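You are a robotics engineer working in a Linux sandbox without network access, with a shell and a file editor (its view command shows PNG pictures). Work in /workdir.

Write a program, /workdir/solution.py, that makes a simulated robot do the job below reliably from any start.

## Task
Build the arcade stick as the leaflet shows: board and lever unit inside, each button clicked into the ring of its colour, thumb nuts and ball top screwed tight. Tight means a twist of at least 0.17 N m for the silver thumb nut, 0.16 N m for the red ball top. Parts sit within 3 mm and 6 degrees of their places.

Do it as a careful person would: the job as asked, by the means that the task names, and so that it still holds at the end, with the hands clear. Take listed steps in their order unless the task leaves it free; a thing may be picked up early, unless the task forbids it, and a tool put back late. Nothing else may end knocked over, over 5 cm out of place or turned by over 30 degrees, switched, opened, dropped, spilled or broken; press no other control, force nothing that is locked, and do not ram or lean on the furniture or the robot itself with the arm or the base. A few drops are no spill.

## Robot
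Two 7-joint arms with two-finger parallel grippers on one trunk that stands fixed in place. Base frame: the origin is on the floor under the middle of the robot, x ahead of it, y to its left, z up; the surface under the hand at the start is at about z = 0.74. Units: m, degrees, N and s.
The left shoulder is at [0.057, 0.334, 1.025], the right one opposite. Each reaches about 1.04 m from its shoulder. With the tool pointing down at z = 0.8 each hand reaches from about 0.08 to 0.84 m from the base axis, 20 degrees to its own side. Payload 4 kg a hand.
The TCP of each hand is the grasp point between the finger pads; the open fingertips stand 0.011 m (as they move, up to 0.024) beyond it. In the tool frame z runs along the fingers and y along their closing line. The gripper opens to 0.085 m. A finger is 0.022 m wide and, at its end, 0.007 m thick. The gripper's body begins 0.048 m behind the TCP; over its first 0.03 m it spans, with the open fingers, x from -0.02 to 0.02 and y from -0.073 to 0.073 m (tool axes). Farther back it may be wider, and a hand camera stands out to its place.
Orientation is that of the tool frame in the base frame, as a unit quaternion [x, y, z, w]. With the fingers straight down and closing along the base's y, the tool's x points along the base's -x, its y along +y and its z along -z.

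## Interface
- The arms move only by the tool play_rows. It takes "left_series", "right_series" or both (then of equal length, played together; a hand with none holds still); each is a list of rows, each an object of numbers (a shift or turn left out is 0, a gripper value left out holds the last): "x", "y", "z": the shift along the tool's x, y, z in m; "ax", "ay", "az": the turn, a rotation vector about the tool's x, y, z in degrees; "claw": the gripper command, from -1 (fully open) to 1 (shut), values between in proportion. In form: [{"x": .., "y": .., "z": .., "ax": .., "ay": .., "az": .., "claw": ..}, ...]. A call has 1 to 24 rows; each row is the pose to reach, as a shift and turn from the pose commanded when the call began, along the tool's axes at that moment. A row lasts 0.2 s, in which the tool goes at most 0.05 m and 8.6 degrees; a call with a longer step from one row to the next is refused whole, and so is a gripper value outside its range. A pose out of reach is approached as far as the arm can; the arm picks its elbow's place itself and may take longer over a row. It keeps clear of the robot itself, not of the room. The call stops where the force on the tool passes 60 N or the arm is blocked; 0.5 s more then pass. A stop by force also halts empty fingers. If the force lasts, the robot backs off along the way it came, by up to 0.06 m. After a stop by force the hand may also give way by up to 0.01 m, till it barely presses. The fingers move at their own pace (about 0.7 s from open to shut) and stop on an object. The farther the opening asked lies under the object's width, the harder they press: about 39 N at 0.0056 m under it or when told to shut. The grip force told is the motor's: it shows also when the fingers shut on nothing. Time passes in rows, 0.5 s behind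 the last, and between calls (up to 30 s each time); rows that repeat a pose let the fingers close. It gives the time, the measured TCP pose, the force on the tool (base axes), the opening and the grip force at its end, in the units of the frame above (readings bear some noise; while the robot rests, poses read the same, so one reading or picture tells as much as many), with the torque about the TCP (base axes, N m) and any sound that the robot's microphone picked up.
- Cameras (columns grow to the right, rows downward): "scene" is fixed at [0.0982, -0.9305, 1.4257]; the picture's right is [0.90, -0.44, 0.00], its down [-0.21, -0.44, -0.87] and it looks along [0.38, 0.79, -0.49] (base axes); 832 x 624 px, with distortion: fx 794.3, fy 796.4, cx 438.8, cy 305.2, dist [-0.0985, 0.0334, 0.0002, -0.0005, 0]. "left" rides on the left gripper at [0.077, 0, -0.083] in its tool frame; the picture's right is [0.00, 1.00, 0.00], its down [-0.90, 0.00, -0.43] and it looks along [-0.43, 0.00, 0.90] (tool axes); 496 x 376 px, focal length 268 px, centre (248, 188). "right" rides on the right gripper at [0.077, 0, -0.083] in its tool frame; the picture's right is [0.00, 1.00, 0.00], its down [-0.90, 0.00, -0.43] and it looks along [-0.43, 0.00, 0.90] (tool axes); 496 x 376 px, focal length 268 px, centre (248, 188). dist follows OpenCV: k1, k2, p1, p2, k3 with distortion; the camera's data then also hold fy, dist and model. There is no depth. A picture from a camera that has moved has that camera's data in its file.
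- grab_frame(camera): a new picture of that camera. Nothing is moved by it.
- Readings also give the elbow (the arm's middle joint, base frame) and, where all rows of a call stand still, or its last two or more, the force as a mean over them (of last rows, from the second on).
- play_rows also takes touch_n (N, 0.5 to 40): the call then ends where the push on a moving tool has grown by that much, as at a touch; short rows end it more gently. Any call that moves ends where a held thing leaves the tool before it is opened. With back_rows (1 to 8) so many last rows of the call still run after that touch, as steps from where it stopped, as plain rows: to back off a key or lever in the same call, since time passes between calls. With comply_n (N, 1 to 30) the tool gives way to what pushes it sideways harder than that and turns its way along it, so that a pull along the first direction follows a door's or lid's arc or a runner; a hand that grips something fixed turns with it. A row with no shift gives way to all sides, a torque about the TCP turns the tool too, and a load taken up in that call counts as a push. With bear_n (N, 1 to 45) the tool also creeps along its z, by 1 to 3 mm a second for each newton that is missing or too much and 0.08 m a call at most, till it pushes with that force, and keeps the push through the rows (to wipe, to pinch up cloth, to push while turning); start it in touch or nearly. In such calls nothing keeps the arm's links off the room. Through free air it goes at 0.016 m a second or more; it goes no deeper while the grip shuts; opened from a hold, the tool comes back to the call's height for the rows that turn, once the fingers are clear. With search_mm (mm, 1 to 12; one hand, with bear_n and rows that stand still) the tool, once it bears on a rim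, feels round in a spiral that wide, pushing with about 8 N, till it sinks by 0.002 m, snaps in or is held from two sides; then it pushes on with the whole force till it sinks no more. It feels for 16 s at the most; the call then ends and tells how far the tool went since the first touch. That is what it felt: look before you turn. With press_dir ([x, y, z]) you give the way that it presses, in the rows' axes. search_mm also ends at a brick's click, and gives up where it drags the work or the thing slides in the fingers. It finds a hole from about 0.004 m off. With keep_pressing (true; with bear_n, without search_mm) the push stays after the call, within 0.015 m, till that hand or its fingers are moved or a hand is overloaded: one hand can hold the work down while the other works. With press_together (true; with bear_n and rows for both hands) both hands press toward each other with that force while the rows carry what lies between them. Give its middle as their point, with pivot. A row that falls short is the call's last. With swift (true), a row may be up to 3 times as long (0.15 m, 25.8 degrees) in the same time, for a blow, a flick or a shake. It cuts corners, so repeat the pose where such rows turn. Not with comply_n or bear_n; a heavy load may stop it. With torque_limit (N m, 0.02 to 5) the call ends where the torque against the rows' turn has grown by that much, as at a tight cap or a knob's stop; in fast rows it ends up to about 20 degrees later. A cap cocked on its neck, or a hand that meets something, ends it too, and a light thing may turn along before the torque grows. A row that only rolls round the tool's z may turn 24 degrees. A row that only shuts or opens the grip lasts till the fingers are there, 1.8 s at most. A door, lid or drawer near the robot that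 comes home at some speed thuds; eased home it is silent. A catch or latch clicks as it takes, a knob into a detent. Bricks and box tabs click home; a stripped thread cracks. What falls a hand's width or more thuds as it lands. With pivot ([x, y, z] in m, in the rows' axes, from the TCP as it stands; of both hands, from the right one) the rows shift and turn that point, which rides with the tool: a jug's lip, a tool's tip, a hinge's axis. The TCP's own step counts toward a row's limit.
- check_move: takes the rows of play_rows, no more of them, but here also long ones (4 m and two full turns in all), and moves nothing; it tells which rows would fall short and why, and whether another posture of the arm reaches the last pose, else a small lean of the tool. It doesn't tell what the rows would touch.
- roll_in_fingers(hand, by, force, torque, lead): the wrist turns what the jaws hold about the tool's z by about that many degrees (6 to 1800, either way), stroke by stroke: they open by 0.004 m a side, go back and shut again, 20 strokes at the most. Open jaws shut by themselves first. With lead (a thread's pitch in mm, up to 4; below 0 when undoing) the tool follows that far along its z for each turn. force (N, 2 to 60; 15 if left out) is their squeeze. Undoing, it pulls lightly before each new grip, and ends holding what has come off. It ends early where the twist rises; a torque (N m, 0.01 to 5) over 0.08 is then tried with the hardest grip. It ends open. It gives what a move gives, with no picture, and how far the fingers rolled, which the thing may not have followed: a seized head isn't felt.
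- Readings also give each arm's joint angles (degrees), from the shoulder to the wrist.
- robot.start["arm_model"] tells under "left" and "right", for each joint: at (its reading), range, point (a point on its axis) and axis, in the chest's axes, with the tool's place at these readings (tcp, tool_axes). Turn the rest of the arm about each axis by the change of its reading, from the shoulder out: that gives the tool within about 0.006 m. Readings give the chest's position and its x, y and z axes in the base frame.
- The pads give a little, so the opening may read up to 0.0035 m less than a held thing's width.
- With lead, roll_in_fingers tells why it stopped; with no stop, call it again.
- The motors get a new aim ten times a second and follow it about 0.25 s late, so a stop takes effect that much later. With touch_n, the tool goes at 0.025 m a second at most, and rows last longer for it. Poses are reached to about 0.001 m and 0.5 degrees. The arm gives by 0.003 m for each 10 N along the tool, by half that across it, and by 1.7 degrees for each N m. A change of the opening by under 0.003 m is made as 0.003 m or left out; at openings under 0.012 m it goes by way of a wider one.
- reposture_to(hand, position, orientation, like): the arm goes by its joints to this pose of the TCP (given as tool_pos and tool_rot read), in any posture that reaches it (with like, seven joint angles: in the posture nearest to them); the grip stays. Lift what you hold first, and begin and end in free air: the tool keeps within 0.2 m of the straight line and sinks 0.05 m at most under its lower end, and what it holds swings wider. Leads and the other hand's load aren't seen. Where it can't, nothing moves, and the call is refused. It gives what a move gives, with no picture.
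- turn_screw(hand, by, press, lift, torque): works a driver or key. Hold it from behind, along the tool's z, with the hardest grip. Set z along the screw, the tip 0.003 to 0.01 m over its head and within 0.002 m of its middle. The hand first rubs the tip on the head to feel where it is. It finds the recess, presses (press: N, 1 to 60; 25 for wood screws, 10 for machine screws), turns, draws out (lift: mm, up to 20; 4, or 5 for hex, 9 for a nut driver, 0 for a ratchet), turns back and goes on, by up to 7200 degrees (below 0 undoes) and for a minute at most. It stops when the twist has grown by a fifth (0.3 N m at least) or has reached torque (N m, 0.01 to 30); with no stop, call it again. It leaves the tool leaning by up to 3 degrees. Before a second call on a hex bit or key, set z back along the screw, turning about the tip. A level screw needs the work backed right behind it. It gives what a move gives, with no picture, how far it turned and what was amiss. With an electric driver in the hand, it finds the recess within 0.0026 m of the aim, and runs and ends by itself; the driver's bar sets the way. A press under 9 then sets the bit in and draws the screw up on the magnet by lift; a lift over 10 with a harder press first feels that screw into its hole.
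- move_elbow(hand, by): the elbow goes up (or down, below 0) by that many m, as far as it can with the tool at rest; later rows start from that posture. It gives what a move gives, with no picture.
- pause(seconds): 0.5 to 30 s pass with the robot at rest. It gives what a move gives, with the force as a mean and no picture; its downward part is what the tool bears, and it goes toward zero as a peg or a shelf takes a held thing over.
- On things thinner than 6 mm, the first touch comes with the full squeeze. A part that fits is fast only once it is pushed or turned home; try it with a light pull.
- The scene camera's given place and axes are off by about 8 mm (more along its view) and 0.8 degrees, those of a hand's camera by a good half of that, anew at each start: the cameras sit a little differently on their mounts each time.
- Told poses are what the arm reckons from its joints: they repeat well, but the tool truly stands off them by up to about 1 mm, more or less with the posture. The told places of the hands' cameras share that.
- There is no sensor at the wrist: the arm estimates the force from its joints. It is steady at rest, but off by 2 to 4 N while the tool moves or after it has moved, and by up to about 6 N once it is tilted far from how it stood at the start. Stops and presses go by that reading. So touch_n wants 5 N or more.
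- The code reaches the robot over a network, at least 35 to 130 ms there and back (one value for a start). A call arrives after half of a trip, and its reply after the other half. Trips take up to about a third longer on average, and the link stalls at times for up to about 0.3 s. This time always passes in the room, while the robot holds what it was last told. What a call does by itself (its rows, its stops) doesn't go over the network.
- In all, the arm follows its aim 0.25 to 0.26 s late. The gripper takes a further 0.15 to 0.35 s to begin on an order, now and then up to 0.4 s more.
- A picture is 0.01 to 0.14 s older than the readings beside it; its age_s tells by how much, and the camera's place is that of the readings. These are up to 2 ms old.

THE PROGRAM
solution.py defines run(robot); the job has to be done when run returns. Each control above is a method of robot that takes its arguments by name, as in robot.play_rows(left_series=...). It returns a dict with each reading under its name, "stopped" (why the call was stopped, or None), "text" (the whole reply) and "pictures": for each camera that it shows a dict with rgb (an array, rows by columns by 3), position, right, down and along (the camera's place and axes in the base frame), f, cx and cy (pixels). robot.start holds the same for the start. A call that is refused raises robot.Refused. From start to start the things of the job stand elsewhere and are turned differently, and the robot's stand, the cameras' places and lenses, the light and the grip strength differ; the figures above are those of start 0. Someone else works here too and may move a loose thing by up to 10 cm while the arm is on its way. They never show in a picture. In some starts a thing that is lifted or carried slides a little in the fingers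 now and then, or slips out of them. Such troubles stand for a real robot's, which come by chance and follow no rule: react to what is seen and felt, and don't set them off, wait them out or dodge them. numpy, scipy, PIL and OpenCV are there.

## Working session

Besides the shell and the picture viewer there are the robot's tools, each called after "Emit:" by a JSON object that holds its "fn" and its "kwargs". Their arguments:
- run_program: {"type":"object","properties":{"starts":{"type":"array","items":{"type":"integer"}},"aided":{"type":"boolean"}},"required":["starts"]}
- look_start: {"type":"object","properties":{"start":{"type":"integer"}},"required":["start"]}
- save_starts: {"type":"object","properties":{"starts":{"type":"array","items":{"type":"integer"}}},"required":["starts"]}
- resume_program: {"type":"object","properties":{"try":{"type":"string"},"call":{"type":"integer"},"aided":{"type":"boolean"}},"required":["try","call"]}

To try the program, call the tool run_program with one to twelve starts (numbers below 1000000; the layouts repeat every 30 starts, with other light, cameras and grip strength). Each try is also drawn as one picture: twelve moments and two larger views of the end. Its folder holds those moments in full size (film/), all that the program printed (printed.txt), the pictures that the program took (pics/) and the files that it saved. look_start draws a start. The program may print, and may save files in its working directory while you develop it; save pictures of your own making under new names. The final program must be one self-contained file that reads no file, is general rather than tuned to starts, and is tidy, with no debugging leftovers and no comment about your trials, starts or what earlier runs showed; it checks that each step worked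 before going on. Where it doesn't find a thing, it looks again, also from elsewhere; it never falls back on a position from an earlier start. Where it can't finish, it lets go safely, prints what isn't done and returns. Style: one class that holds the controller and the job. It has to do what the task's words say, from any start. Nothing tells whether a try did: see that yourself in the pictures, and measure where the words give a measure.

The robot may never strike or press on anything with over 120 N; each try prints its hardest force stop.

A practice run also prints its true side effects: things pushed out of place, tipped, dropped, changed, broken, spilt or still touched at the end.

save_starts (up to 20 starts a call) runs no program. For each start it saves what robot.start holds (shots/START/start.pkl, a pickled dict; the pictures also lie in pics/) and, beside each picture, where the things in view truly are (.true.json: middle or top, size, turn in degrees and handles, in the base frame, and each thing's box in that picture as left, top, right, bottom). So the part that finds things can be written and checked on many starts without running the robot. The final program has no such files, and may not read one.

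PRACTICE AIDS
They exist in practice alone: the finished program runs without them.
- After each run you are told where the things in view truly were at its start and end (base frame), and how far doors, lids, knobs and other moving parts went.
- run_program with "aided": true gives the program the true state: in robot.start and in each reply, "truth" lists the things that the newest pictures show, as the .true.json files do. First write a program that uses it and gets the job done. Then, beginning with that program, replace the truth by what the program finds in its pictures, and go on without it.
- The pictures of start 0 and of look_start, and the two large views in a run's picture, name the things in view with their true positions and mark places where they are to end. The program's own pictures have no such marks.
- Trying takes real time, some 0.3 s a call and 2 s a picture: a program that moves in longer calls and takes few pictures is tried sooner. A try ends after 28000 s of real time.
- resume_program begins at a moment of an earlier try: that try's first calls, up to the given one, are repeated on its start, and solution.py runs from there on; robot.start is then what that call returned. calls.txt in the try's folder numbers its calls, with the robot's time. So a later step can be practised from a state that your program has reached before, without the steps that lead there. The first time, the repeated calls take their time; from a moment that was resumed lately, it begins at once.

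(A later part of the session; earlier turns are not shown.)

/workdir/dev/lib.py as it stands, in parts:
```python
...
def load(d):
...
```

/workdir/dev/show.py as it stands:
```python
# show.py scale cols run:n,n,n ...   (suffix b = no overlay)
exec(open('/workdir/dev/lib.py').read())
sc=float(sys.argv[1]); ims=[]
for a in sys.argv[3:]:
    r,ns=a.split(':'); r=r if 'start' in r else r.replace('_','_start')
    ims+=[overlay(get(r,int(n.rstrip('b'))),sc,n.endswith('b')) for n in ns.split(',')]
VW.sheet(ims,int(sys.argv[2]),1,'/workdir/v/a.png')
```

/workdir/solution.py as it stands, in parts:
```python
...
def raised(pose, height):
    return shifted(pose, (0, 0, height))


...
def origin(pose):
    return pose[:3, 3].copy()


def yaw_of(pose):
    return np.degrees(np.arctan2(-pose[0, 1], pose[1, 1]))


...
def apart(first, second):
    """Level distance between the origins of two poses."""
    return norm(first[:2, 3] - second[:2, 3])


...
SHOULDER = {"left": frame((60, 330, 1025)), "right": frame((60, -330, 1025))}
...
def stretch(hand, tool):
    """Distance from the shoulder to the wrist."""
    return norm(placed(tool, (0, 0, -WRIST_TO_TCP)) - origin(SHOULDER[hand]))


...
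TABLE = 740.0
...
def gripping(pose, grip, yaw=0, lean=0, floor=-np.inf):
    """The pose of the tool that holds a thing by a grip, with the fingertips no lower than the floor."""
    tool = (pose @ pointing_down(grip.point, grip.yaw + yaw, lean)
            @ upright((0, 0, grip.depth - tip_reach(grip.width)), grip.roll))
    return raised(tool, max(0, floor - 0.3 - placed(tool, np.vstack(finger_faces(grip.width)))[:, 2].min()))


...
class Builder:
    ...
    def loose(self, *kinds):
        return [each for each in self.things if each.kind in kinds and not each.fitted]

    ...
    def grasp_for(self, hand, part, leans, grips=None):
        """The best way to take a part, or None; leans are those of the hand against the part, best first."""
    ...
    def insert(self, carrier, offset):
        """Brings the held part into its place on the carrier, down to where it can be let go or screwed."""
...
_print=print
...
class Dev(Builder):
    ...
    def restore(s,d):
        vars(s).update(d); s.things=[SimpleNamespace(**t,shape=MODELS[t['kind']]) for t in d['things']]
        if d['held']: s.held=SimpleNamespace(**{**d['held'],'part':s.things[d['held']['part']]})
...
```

View /workdir/runs/053_start321/film.png

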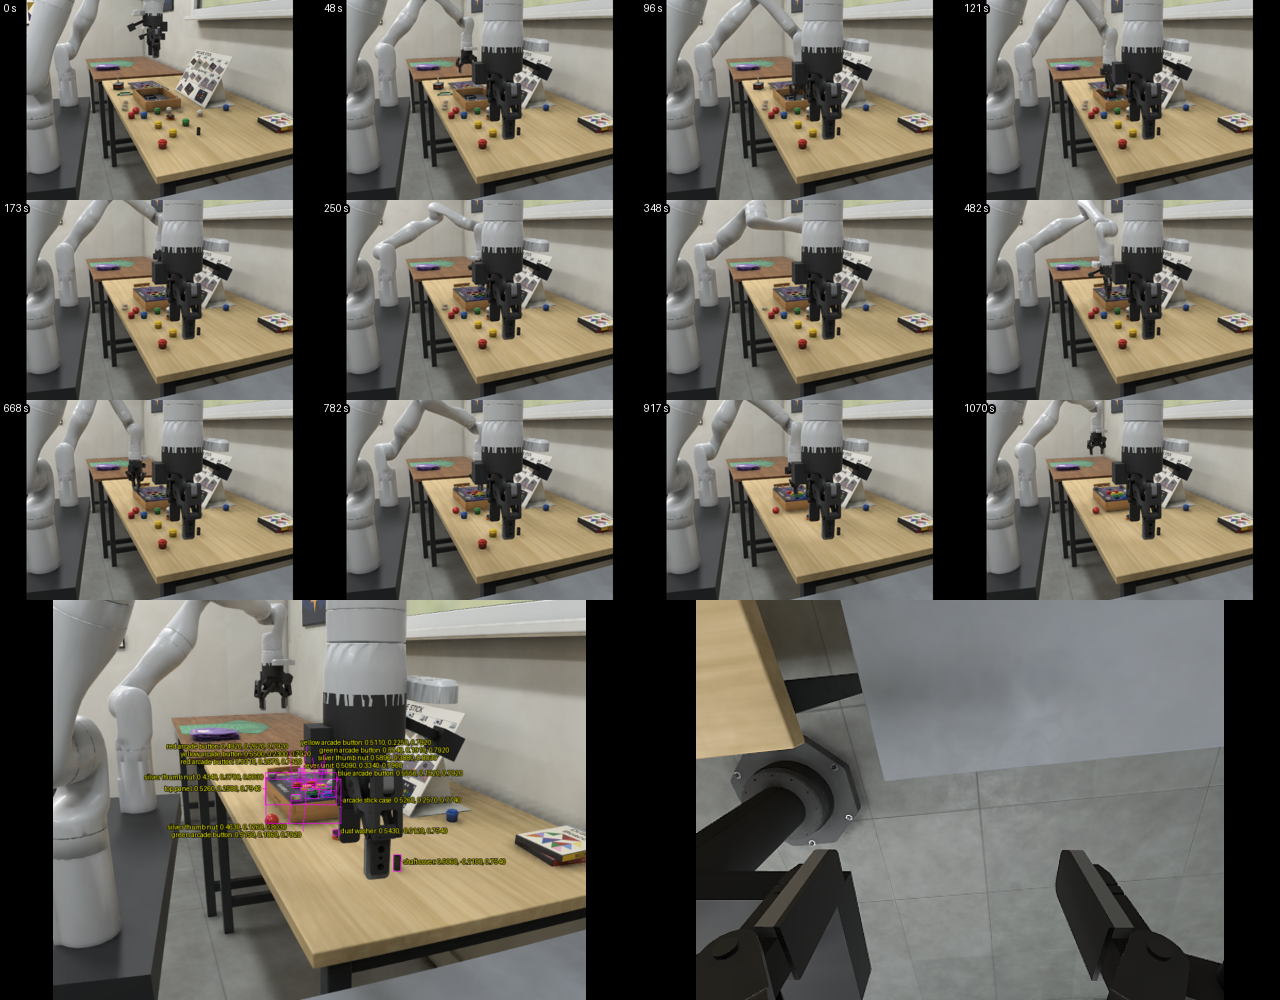

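```bash
cd /workdir && cat dev/lib.py; cat > dev/t60.py <<'E'
import sys; sys.path.insert(0,'/workdir'); sys.path.insert(0,'/workdir/dev')
import pickle, numpy as np
from solution import *
import solution as S
n,d=pickle.load(open('/workdir/runs/053_start321/step16.pkl','rb'))
B=Dev.__new__(Dev); B.restore(d)
for t in B.things:
    if not t.fitted: S._print(t.kind, origin(t.pose), round(yaw_of(t.pose)), round(t.quality,2), [round(apart(t.pose,SHOULDER[h])) for h in SHOULDER])
p=B.loose('blue button')[0]
for hand in SHOULDER:
    for lean in range(0,70,5):
        best=min((stretch(hand,raised(gripping(p.pose,p.shape.grips[0],yaw,lean,TABLE),30)),yaw) for yaw in range(0,360,10))
        g=B.grasp_for(hand,p,[lean])
        S._print(hand,lean,best,g is not None)
E
python dev/t60.py; grep -h "blue" shots/21/*/*.true.json shots/21/*.true.json 2>/dev/null | head -3 | cut -c1-300; ls shots | head -70 | tr '\n' ' '
```

```text
import sys,glob,pickle,time; sys.path.insert(0,'/workdir/dev')
import view as VW
exec(open('/workdir/src/parts/a_geometry.py').read()+open('/workdir/src/parts/b_vision.py').read())
np.set_printoptions(linewidth=200,suppress=True,precision=2)
def mkview(s,mount=np.eye(4)):
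    h=s['cam']; R=Rotation.from_matrix(np.array([s['right'],s['down'],s['along']]).T).as_matrix(); told=frame(1000*np.array(s['position']),R)
    v=SimpleNamespace(rgb=s['rgb'],image=cv2.GaussianBlur(s['rgb'].astype(np.float32),(0,0),.7),told=told,camera=told@mount,focal=s['f'],centre=np.array([s['cx'],s['cy']])-.5,tag=s['tag'],hand=h,
       tool=frame(1000*np.array(s['st'][h+'_tool_pos']),Rotation.from_quat(s['st'][h+'_tool_rot']).as_matrix()),opening=1000*s['st'][h+'_gripper_width'])
    v.clear=np.zeros(s['rgb'].shape[:2],np.uint8); v.clear[1:333,1:-1]=1
    for f in finger_faces(v.opening): fill(v.clear,project(v,placed(v.tool,np.vstack([f,f-(0,0,30)]))),0)
    v.clear=cv2.erode(v.clear,np.ones((7,7),np.uint8))
    return v
def tone(vs):
    F=np.concatenate([tones(v.rgb)[v.rgb.max(2)<250] for v in vs]); m=(F[:,0]+F[:,1]>.25)&(F[:,0]+F[:,1]<.9)&(F[:,2]>4.6); return np.median(F[m],0)
def truths(S):
    T={}
    for s in S:
        for t in s['st']['truth']: T[(t['name'],*t['centre'])]=t
    return list(T.values())
def draw(v,items,sc=2):
    im=cv2.resize(v.rgb[...,::-1],None,fx=sc,fy=sc,interpolation=cv2.INTER_CUBIC)
    for shape,pose in items:
        sh=MODELS[shape] if isinstance(shape,str) else shape; P=expected_edges(v,sh,pose)[0]
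        if not len(P): P=placed(pose,np.vstack([edges(o)[:,:3] for o in sh.solids]))
        for u in project(v,P):
            if abs(u).max()<2000: cv2.circle(im,(int(round((u[0]+.5)*sc-.5)),int(round((u[1]+.5)*sc-.5))),1 if sc>1.5 else 0,(255,255,0),-1)
    return im
def load(d):
    S=pickle.load(open(d+'/shots.pkl','rb')); V=[]
    for h in('left','right'):
        sv=[mkview(s) for s in S if s['cam']==h and s['tag']=='survey']; v=sv[0]; tn=tone(sv)
        v.image=np.minimum(np.max([x.image for x in sv],0),127); v.clear[:]=1
        r=fit_edges([v],pads_model(v.opening),v.tool,(0,)*6,mount_freedom=(5,5,8,0,0,0),reaches=(24,20,16,10,6,4,3,2,2))
        for s in S:
            if s['cam']==h: v=mkview(s,r.mount); v.masks=colour_masks(v.rgb,tn); V.append(v)
    return V,truths(S)
def get(run,n):
    n=min(calls(run),key=lambda c:abs(c-n))
    d=pickle.load(open(glob.glob(f'/workdir/runs/{run}/v/{n:04d}.pkl')[0],'rb')); rgb=cv2.imdecode(d['png'],1); st=d['state']
    v=SimpleNamespace(**d['view'],rgb=rgb,image=cv2.GaussianBlur(rgb.astype(np.float32),(0,0),.7),masks=colour_masks(rgb,st['table_tone'][st['hand']]),stack=d['stack'],n=n,truth=d['truth'],run=run)
    v.clear=np.zeros(rgb.shape[:2],np.uint8); v.clear[1:333,1:-1]=1
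    for f in finger_faces(v.opening): fill(v.clear,project(v,placed(v.tool,np.vstack([f,f-(0,0,30)]))),0)
    v.clear=cv2.erode(v.clear,np.ones((7,7),np.uint8))
    v.things=[SimpleNamespace(**t,shape=MODELS[t['kind']]) for t in st['things']]; v.held=st['held'] and SimpleNamespace(**{**st['held'],'part':v.things[st['held']['part']]})
    return v
def calls(run): return [int(f[-8:-4]) for f in sorted(glob.glob(f'/workdir/runs/{run}/v/*.pkl'))]
def overlay(v,sc=1,bare=False):
    it=[(t.shape,v.tool@v.held.pose if v.held and t is v.held.part else t.pose) for t in v.things if t.kind not in('leaflet','rest','spool')]
    im=draw(v,[] if bare else it,sc); cv2.putText(im,f'{v.run[-5:]} {v.n} {v.stack[-30:]}',(3,12),0,.4,(255,0,255),1); return im
rest [531.97 562.26 740.  ] -79 0.0 [526, 1009]
leaflet [730. 300. 740.] 6 0.71 [671, 920]
cover [ 606.75 -210.06  740.  ] 0 1.5 [769, 560]
blue button [850.9   38.81 740.  ] 0 0.16 [843, 873]
washer [543.53 -12.03 753.  ] 0 1.5 [592, 579]
ball [398.07 100.29 740.  ] 0 1.5 [409, 547]
spool [544.07 -11.39 740.  ] 0 0.0 [592, 580]
left 0 (np.float64(848.0412602124558), 0) False
left 5 (np.float64(819.5689116730256), 160) False
left 10 (np.float64(791.0335175963949), 160) False
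left 15 (np.float64(762.6573483784163), 160) False
left 20 (np.float64(734.6872470277679), 160) False
left 25 (np.float64(707.3967235404122), 160) False
left 30 (np.float64(681.0874163158321), 160) False
left 35 (np.float64(656.0893226471651), 160) False
left 40 (np.float64(632.7589707138484), 160) False
left 45 (np.float64(611.4744976326655), 160) False
left 50 (np.float64(592.6265168791869), 160) False
left 55 (np.float64(576.6038661539656), 160) False
left 60 (np.float64(563.7740056682208), 160) False
left 65 (np.float64(554.4590800216596), 160) False
right 0 (np.float64(877.7272654363994), 0) False
right 5 (np.float64(849.3587764447126), 210) False
right 10 (np.float64(820.943746892933), 210) False
right 15 (np.float64(792.705038440327), 210) False
right 20 (np.float64(764.8889157567191), 210) False
right 25 (np.float64(737.766698034501), 210) False
right 30 (np.float64(711.6357162589218), 210) True
right 35 (np.float64(686.8190268046704), 210) True
right 40 (np.float64(663.6631492261921), 210) True
right 45 (np.float64(642.5329474765775), 210) True
right 50 (np.float64(623.8027480911985), 210) True
right 55 (np.float64(607.8430136325246), 210) True
right 60 (np.float64(595.0024960748668), 210) True
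right 65 (np.float64(585.5868328878792), 210) False
{"time_s": 0.0, "things": [{"name": "arcade stick case", "centre": [0.526, 0.257, 0.774], "size": [0.28, 0.19, 0.068], "yaw": -83.0, "tilt": 0, "foot_top_z": [0.74, 0.808], "box": [131, 64, 364, 223]}, {"name": "encoder board", "centre": [0.376, 0.471, 0.745], "size": [0.096, 0.045, 0.011], "yaw": 1
{"time_s": 0.0, "things": [{"name": "arcade stick case", "centre": [0.526, 0.257, 0.774], "size": [0.28, 0.19, 0.068], "yaw": -83.0, "tilt": 0, "foot_top_z": [0.74, 0.808], "box": [383, 107, 496, 236]}, {"name": "encoder board", "centre": [0.376, 0.471, 0.745], "size": [0.096, 0.045, 0.011], "yaw": 
{"time_s": 0.0, "things": [{"name": "arcade stick case", "centre": [0.526, 0.257, 0.774], "size": [0.28, 0.19, 0.068], "yaw": -83.0, "tilt": 0, "foot_top_z": [0.74, 0.808], "box": [317, 229, 492, 347]}, {"name": "encoder board", "centre": [0.376, 0.471, 0.745], "size": [0.096, 0.045, 0.011], "yaw": 
0 1 10 1000 1001 1002 1003 1004 1005 1006 1007 1008 1009 1010 1011 1012 1013 1014 1015 1016 1017 1018 1019 1020 1021 1022 1023 1024 1025 1026 1027 1028 1029 1030 1031 1032 1033 1034 1035 1036 1037 1038 1039 11 12 13 14 15 16 17 18 19 2 20 2000 2001 2002 2003 2004 2005 2006 2007 2008 2009 2010 2011 2012 2013 2014 2015 
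```

```bash
cd /workdir && W=170 ./lg 053_323 636 750 | grep -v "FIT.*fit_fallen" | cut -c1-170 | head -130
```

```text
636 1153s l click_in 8 [620. 178.7 830.6] y59 l1 e [0.2 -0.3 -4.5] F [-12.3 1.9 34.8] Tz 0.14 w0.0 g30 J106 heard: snap
637 1154s l click_in/move 1 [619.7 178.9 833.8] y59 l1 e [-0.3 -0.3 -21.3] F [-1.5 -0.2 2.] Tz -0.16 w0.0 g32 J106
637 1154s STEP 15 green button panel (70, -19, -15.0) real 1673
638 1155s l take/travel/rise/move 2 [619.6 180. 877.9] y59 l1 e [-0.1 1.1 -0.2] F [-0.1 -0.9 0.9] Tz -0.07 w0.0 g32 J106
639 1158s l take/travel 14 [769.7 -39.2 877.6] y150 l20 e [0.8 0.4 -0.5] F [-1.9 -0.4 0.9] Tz -0.1 w47.6 g0 J8
641 1160s l take/travel 5 [769.2 -38.3 813.4] y150 l20 e [0.2 1.2 0.3] F [-1.9 -0.5 0.2] Tz -0.01 w47.6 g0 J10
642 1160s FIT take/confirm d [-0.25 0.04 0.] at [773.87 -42.42 740.] yaw -0.00 n 76 sup 0.83
643 1161s l take/move 1 [769.1 -39.3 805.8] y150 l20 e [0.3 0.2 -0.3] F [-1.5 -0.8 1.6] Tz 0.02 w47.6 g0 J10
644 1163s l take/move 6 [769.2 -38.5 777.6] y150 l20 e [0.4 1. -0.5] F [-1. 0. 0.9] Tz 0.08 w47.6 g0 J11
645 1165s l take/close_on/fing 1 [769.2 -38.4 778.] y150 l20 e [0.4 1.1 -0.1] F [-0.9 0. 0.9] Tz 0.08 w32.3 g40 J11
646 1165s FIT take/measure_hold d [0.17 -1.14 0.] at [-7.13 0.15 37.78] yaw 151.72 n 61 sup 0.77
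647 1167s l insert/travel/rise/move 4 [768.4 -38.5 876.7] y150 l20 e [-0.4 1. -0.3] F [-1.2 0.5 0.3] Tz -0.02 w32.3 g40 J8
648 1168s l insert/travel 16 [727.4 35.5 877.8] y118 l20 e [101.9 -186.6 0.8] F [-0.8 -1.5 0.9] Tz 0.0 w7.1 g1 J51 heard: thud STOP stopped in row 5 (left hand): the held
648 1168s PRINT Trying again: the green button slipped out of the fingers.
649 1169s l look_around/look_from/travel/rise/move 3 [727. 35.9 939.8] y118 l20 e [-0.4 0.4 -0.2] F [-0.4 -0.9 1.3] Tz -0.02 w0.0 g30 J48
650 1172s l look_around/look_from/travel 10 [694. 49.6 940.3] y56 l0 e [-0.5 -0.4 0.3] F [-1.4 0.3 0.7] Tz -0.14 w85.3 g0 J100
652 1176s l look_around/look_from/travel 15 [694.6 50.1 940.] y156 l0 e [0.1 0.1 0.] F [-1.5 1.9 0.2] Tz -0.14 w85.3 g0 J1
654 1179s l look_around/look_from/travel 15 [695.1 50.1 939.8] y-104 l0 e [0.6 0.1 -0.2] F [-1.1 -0.5 1.] Tz -0.08 w85.3 g0 J-98
656 1188s l travel 20 [694.8 49.9 940.] y114 l0 e [0.1 -0.2 0.1] F [-1.4 -1. 0.4] Tz -0.11 w85.3 g0 J42
657 1189s l find/survey/look_from/travel/rise/move 2 [685.9 54.1 970.2] y114 l0 e [0.4 0.1 0.2] F [-1.4 0.2 -1.1] Tz -0.14 w85.3 g0 J42
658 1194s l find/survey/look_from/travel 21 [490.7 720.6 968.8] y120 l0 e [0.7 0.6 -1.2] F [-1.4 0.2 0.1] Tz -0.08 w85.3 g0 J107
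660 1196s l find/survey/look_from/travel 7 [570.5 560.5 969.3] y90 l0 e [0.5 0.5 -0.7] F [-2. 0.9 0.8] Tz -0.07 w85.3 g0 J114
662 1198s l find/survey/look_from/travel 7 [569.8 400.5 969.7] y90 l0 e [-0.2 0.5 -0.3] F [-0.9 0.6 1.5] Tz 0.0 w85.3 g0 J98
664 1200s l find/survey/look_from/travel 7 [570.4 240.1 970.1] y90 l0 e [0.4 0.1 0.1] F [-0.7 -0.5 1.5] Tz -0.02 w85.3 g0 J79
666 1203s l find/survey/look_from/travel 7 [570.1 80.2 970.5] y90 l0 e [0.1 0.2 0.5] F [-0.5 -0.6 1.1] Tz -0.05 w85.3 g0 J63
668 1210s l find/take_stock/note_fallen/look_around/look_from/travel 10 [644.6 -44.5 884.7] y47 l0 e [0. 0.5 0.6] F [-0.2 -0.2 1.3] Tz 0.02 w85.3 g0 J98
670 1213s l find/take_stock/note_fallen/look_around/look_from/travel 15 [644.5 -45.5 883.9] y147 l0 e [-0.1 -0.5 -0.2] F [0. 0.3 2.2] Tz -0.11 w85.3 g0 J1
672 1217s l find/take_stock/note_fallen/look_around/look_from/travel 15 [644.5 -45.2 884.4] y-113 l0 e [-0.1 -0.2 0.3] F [-2.1 -0.4 2.1] Tz -0.09 w85.3 g0 J-96
674 1220s l find/survey/use/travel/rise/move 3 [635.8 -39. 970.2] y-113 l0 e [0.5 0.1 0.2] F [-1. -0.9 1.2] Tz -0.02 w85.3 g0 J-97
675 1226s l find/survey/use/travel 21 [491.7 719.5 969.6] y120 l0 e [1.7 -0.5 -0.4] F [-1.4 0.5 1.4] Tz -0.04 w85.3 g0 J100
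676 1228s l find/survey/use/travel 2 [490.8 720.2 969.2] y120 l0 e [0.8 0.2 -0.8] F [-1.1 -0.2 2.] Tz -0.02 w85.3 g0 J100
677 1231s r find/survey/look_from/travel 14 [619.7 -279.7 969.3] y-90 l0 e [-0.3 0.3 -0.7] F [-0.7 1.8 -0.1] Tz 0.0 w85.3 g0 J75
679 1233s r find/survey/look_from/travel 6 [640.1 -129.5 969.5] y-90 l0 e [0.1 0.5 -0.5] F [-0.9 1.6 -0.8] Tz 0.01 w85.3 g0 J63
681 1235s r find/survey/look_from/travel 6 [620.2 20.4 969.8] y-90 l0 e [0.2 0.4 -0.2] F [-0.8 1. -0.5] Tz -0.02 w85.3 g0 J53
683 1240s r find/survey/look_from/travel 21 [496. 182.6 970.5] y98 l0 e [0.1 0.3 0.5] F [-1.1 2.1 0.4] Tz 0.07 w85.3 g0 J-130
684 1241s r find/survey/look_from/travel 3 [489.8 189.3 970.4] y90 l0 e [-0.2 -0.7 0.4] F [-1.4 2. 0.3] Tz 0.04 w85.3 g0 J-138
686 1249s r find/take_stock/note_fallen/look_around/look_from/travel 17 [648.4 -200.2 870.5] y92 l0 e [-0.2 -0.5 -0.] F [-0.4 0.9 -0.7] Tz 0.0 w85.3 g0 J-96
688 1253s r find/take_stock/note_fallen/look_around/look_from/travel 15 [648.8 -199.2 870.3] y-167 l0 e [0.2 0.5 -0.2] F [0.3 1.8 0.] Tz -0.02 w85.3 g0 J-9
690 1256s r find/take_stock/note_fallen/look_around/look_from/travel 15 [648.9 -199.6 870.2] y-68 l0 e [0.3 0.1 -0.3] F [-0.7 2.2 0.] Tz -0.07 w85.3 g0 J80
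692 1258s r find/take_stock/note_fallen/look_around/look_from/travel/rise/move 1 [648.8 -200.1 874.7] y-68 l0 e [0.1 -0.4 -0.] F [-0.4 2. -0.3] Tz -0.16 w85.3 g0 J81
693 1263s r find/take_stock/note_fallen/look_around/look_from/travel 21 [689.6 -76.4 874.1] y127 l0 e [0. -0.6 -0.6] F [-1.3 1.7 -0.9] Tz 0.08 w85.3 g0 J-76
694 1264s r find/take_stock/note_fallen/look_around/look_from/travel 5 [695.5 -58.3 874.9] y103 l0 e [0.1 -0.2 0.2] F [0.2 1.6 0.2] Tz -0.04 w85.3 g0 J-100
696 1268s r find/take_stock/note_fallen/look_around/look_from/travel 15 [695.3 -57.9 874.6] y-157 l0 e [-0.1 0.2 -0.1] F [-0.2 1.8 -0.8] Tz -0.01 w85.3 g0 J-4
698 1272s r find/take_stock/note_fallen/look_around/look_from/travel 15 [695.7 -58.4 875.1] y-57 l0 e [0.3 -0.3 0.4] F [-1.6 0.7 -1.1] Tz 0.1 w85.3 g0 J92
699 1272s FIT find/take_stock/note_fallen/settled d [-3.85 1.11 0.] r [0. 0. -0.01] at [693.95 -65.04 740.] yaw -10.32 n 112 sup 0.26
700 1277s r bring_over/take/travel 10 [668.4 -57.2 867.1] y-10 l34 e [-0.2 -0.1 -0.] F [-1. 1.8 -1.5] Tz 0.08 w47.2 g0 J92
701 1277s FIT bring_over/take/confirm d [2.12 -0.23 0.] at [699.92 -66.39 759.95] yaw -10.31 n 41 sup 0.12
701 1277s PRINT Trying again: the green button is not where it was.
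702 1278s r look_around/look_from/travel/rise/move 3 [668.9 -57.2 939.8] y-10 l34 e [0.4 -0.1 -0.2] F [-1.1 1.6 -0.4] Tz -0.02 w47.2 g0 J101
703 1283s r look_around/look_from/travel 21 [645.4 -66.7 939.9] y-176 l11 e [-0.2 0.7 -0.1] F [-0.5 3.9 0.6] Tz 0.08 w85.3 g0 J-22
704 1286s r look_around/look_from/travel 12 [668.3 -57.6 940.1] y104 l0 e [-0.1 -0.4 0.1] F [-1. 1.2 0.9] Tz 0.01 w85.3 g0 J-102
706 1290s r look_around/look_from/travel 15 [668.8 -56.8 940.1] y-156 l0 e [0.4 0.4 0.1] F [-1.4 2. 0.2] Tz -0.02 w85.3 g0 J-7
708 1294s r look_around/look_from/travel 15 [668.8 -57.1 940.] y-56 l0 e [0.4 0.1 0.] F [-0.9 0.2 -0.3] Tz 0.0 w85.3 g0 J90
710 1301s r take_stock/note_fallen/look_around/look_from/travel 21 [730.8 -238.3 940.3] y138 l0 e [-0.9 -0.4 0.3] F [-1.5 1.7 0.] Tz 0.02 w85.3 g0 J-53
711 1304s r take_stock/note_fallen/look_around/look_from/travel 11 [773.6 -297.6 859.7] y82 l0 e [-0.2 -0.4 -0.1] F [-1.2 2.4 0.8] Tz 0.12 w85.3 g0 J-101
713 1308s r take_stock/note_fallen/look_around/look_from/travel 15 [773.1 -297.6 859.8] y-177 l0 e [-0.7 -0.4 -0.] F [-0.6 1. -1.4] Tz 0.03 w85.3 g0 J-2
715 1312s r take_stock/note_fallen/look_around/look_from/travel 15 [773.3 -296.7 860.3] y-77 l0 e [-0.5 0.5 0.5] F [-1.4 1.1 -0.6] Tz -0.02 w85.3 g0 J97
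717 1318s r travel 21 [773.9 -297.8 860.] y117 l0 e [0.3 -0.7 0.] F [-0.8 1.8 1.6] Tz 0.03 w85.3 g0 J-66
718 1319s r travel 2 [773.9 -297.4 859.7] y117 l0 e [0.3 -0.3 -0.3] F [-0.9 1.9 1.1] Tz 0.01 w85.3 g0 J-66
719 1321s r find/survey/use/travel/rise/move 4 [743.1 -298.2 970.2] y117 l0 e [0.4 0.4 0.2] F [-1. 0.8 1.1] Tz 0.03 w85.3 g0 J-66
720 1324s r find/survey/use/travel 15 [399.7 -639.9 970.6] y-180 l0 e [-0.3 0.1 0.6] F [-0.5 1.2 0.8] Tz 0.1 w85.3 g0 J30
721 1326s l find/survey/look_from/travel 3 [489.9 720.5 970.3] y120 l0 e [-0.1 0.5 0.3] F [-0.8 -0.5 -0.1] Tz -0.09 w85.3 g0 J100
723 1328s l find/survey/look_from/travel 7 [569.9 560.1 970.6] y90 l0 e [-0.1 0.1 0.6] F [-0.6 0.2 0.5] Tz -0.08 w85.3 g0 J109
725 1330s l find/survey/look_from/travel 7 [569.2 400.1 970.3] y90 l0 e [-0.8 0.1 0.3] F [-1.6 0.4 1.7] Tz -0.03 w85.3 g0 J92
727 1332s l find/survey/look_from/travel 7 [569. 239.8 970.2] y90 l0 e [-1. -0.2 0.2] F [-1.4 0.3 2.6] Tz 0.0 w85.3 g0 J73
729 1334s l find/survey/look_from/travel 7 [569. 80.4 970.6] y90 l0 e [-1. 0.4 0.6] F [0.3 -0.8 1.3] Tz -0.15 w85.3 g0 J58
731 1344s l find/survey/use/travel 19 [489.8 720.1 969.5] y120 l0 e [-0.2 0.1 -0.5] F [-1.7 -0.6 0.6] Tz -0.05 w85.3 g0 J101
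732 1348s r find/survey/look_from/travel 14 [620. -279.8 969.6] y-90 l0 e [0. 0.2 -0.4] F [-1.4 1.3 -0.5] Tz -0.05 w85.3 g0 J64
734 1350s r find/survey/look_from/travel 6 [639.5 -130.2 969.3] y-90 l0 e [-0.5 -0.2 -0.7] F [-0.7 1.7 0.4] Tz 0.07 w85.3 g0 J54
736 1352s r find/survey/look_from/travel 6 [619.8 19.7 969.2] y-90 l0 e [-0.2 -0.3 -0.8] F [-1. 2. 0.1] Tz -0.06 w85.3 g0 J48
738 1357s r find/survey/look_from/travel 21 [494.6 182.2 969.7] y98 l0 e [-1.3 -0.1 -0.3] F [-0.7 2.3 -0.7] Tz -0.01 w85.3 g0 J-135
739 1358s r find/survey/look_from/travel 3 [489.2 190. 969.4] y90 l0 e [-0.8 0. -0.6] F [-1. 1.3 -0.6] Tz 0.18 w85.3 g0 J-144
741 1366s r find/take_stock/note_fallen/look_around/look_from/travel 17 [651.4 -201.7 869.5] y92 l0 e [0.5 -0.3 -0.5] F [-0.5 1. 0.6] Tz 0.16 w85.3 g0 J-108
743 1370s r find/take_stock/note_fallen/look_around/look_from/travel 15 [651.2 -201.3 870.4] y-168 l0 e [0.3 0.1 0.4] F [-0.6 1.5 0.2] Tz -0.01 w85.3 g0 J-21
745 1373s r find/take_stock/note_fallen/look_around/look_from/travel 15 [651.2 -201.4 869.9] y-68 l0 e [0.3 -0. -0.1] F [-0.3 0.7 -0.8] Tz 0.03 w85.3 g0 J72
746 1373s FIT find/take_stock/note_fallen/settled d [-3.59 0.6 0.] r [0. 0. -0.01] at [654.46 -213.01 740.] yaw -1.00 n 121 sup 0.22
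747 1377s r bring_over/take/travel 5 [642.7 -214.2 867.4] y-91 l2 e [-0.2 -0.2 0.9] F [-0.3 0.7 0.] Tz 0.09 w43.5 g0 J51
748 1377s FIT bring_over/take/confirm d [0.5 1.89 0.] at [658.55 -211.72 748.03] yaw -0.99 n 56 sup 0.59
748 1377s PRINT Trying again: there is no room to take the green button.
749 1379s r look_around/look_from/travel/rise/move 3 [642.6 -213.1 940.4] y-91 l2 e [-0.2 1. 0.4] F [-0.3 1.6 -0.4] Tz -0.05 w43.5 g0 J53
750 1383s r look_around/look_from/travel 21 [643.3 -213.5 940.7] y99 l0 e [0.6 0.7 0.7] F [0.4 2. 0.3] Tz 0.11 w84.8 g0 J-101
```

```bash
cd /workdir && python dev/show.py 0.9 4 053_323:651b,653b,655b,667b,669b,671b,678b,680b,682b,687b,689b,691b,695b,697b,699b,701b,705b,707b,742b,744b,746b,748b,751b,753b
```

```text
(no output)
```

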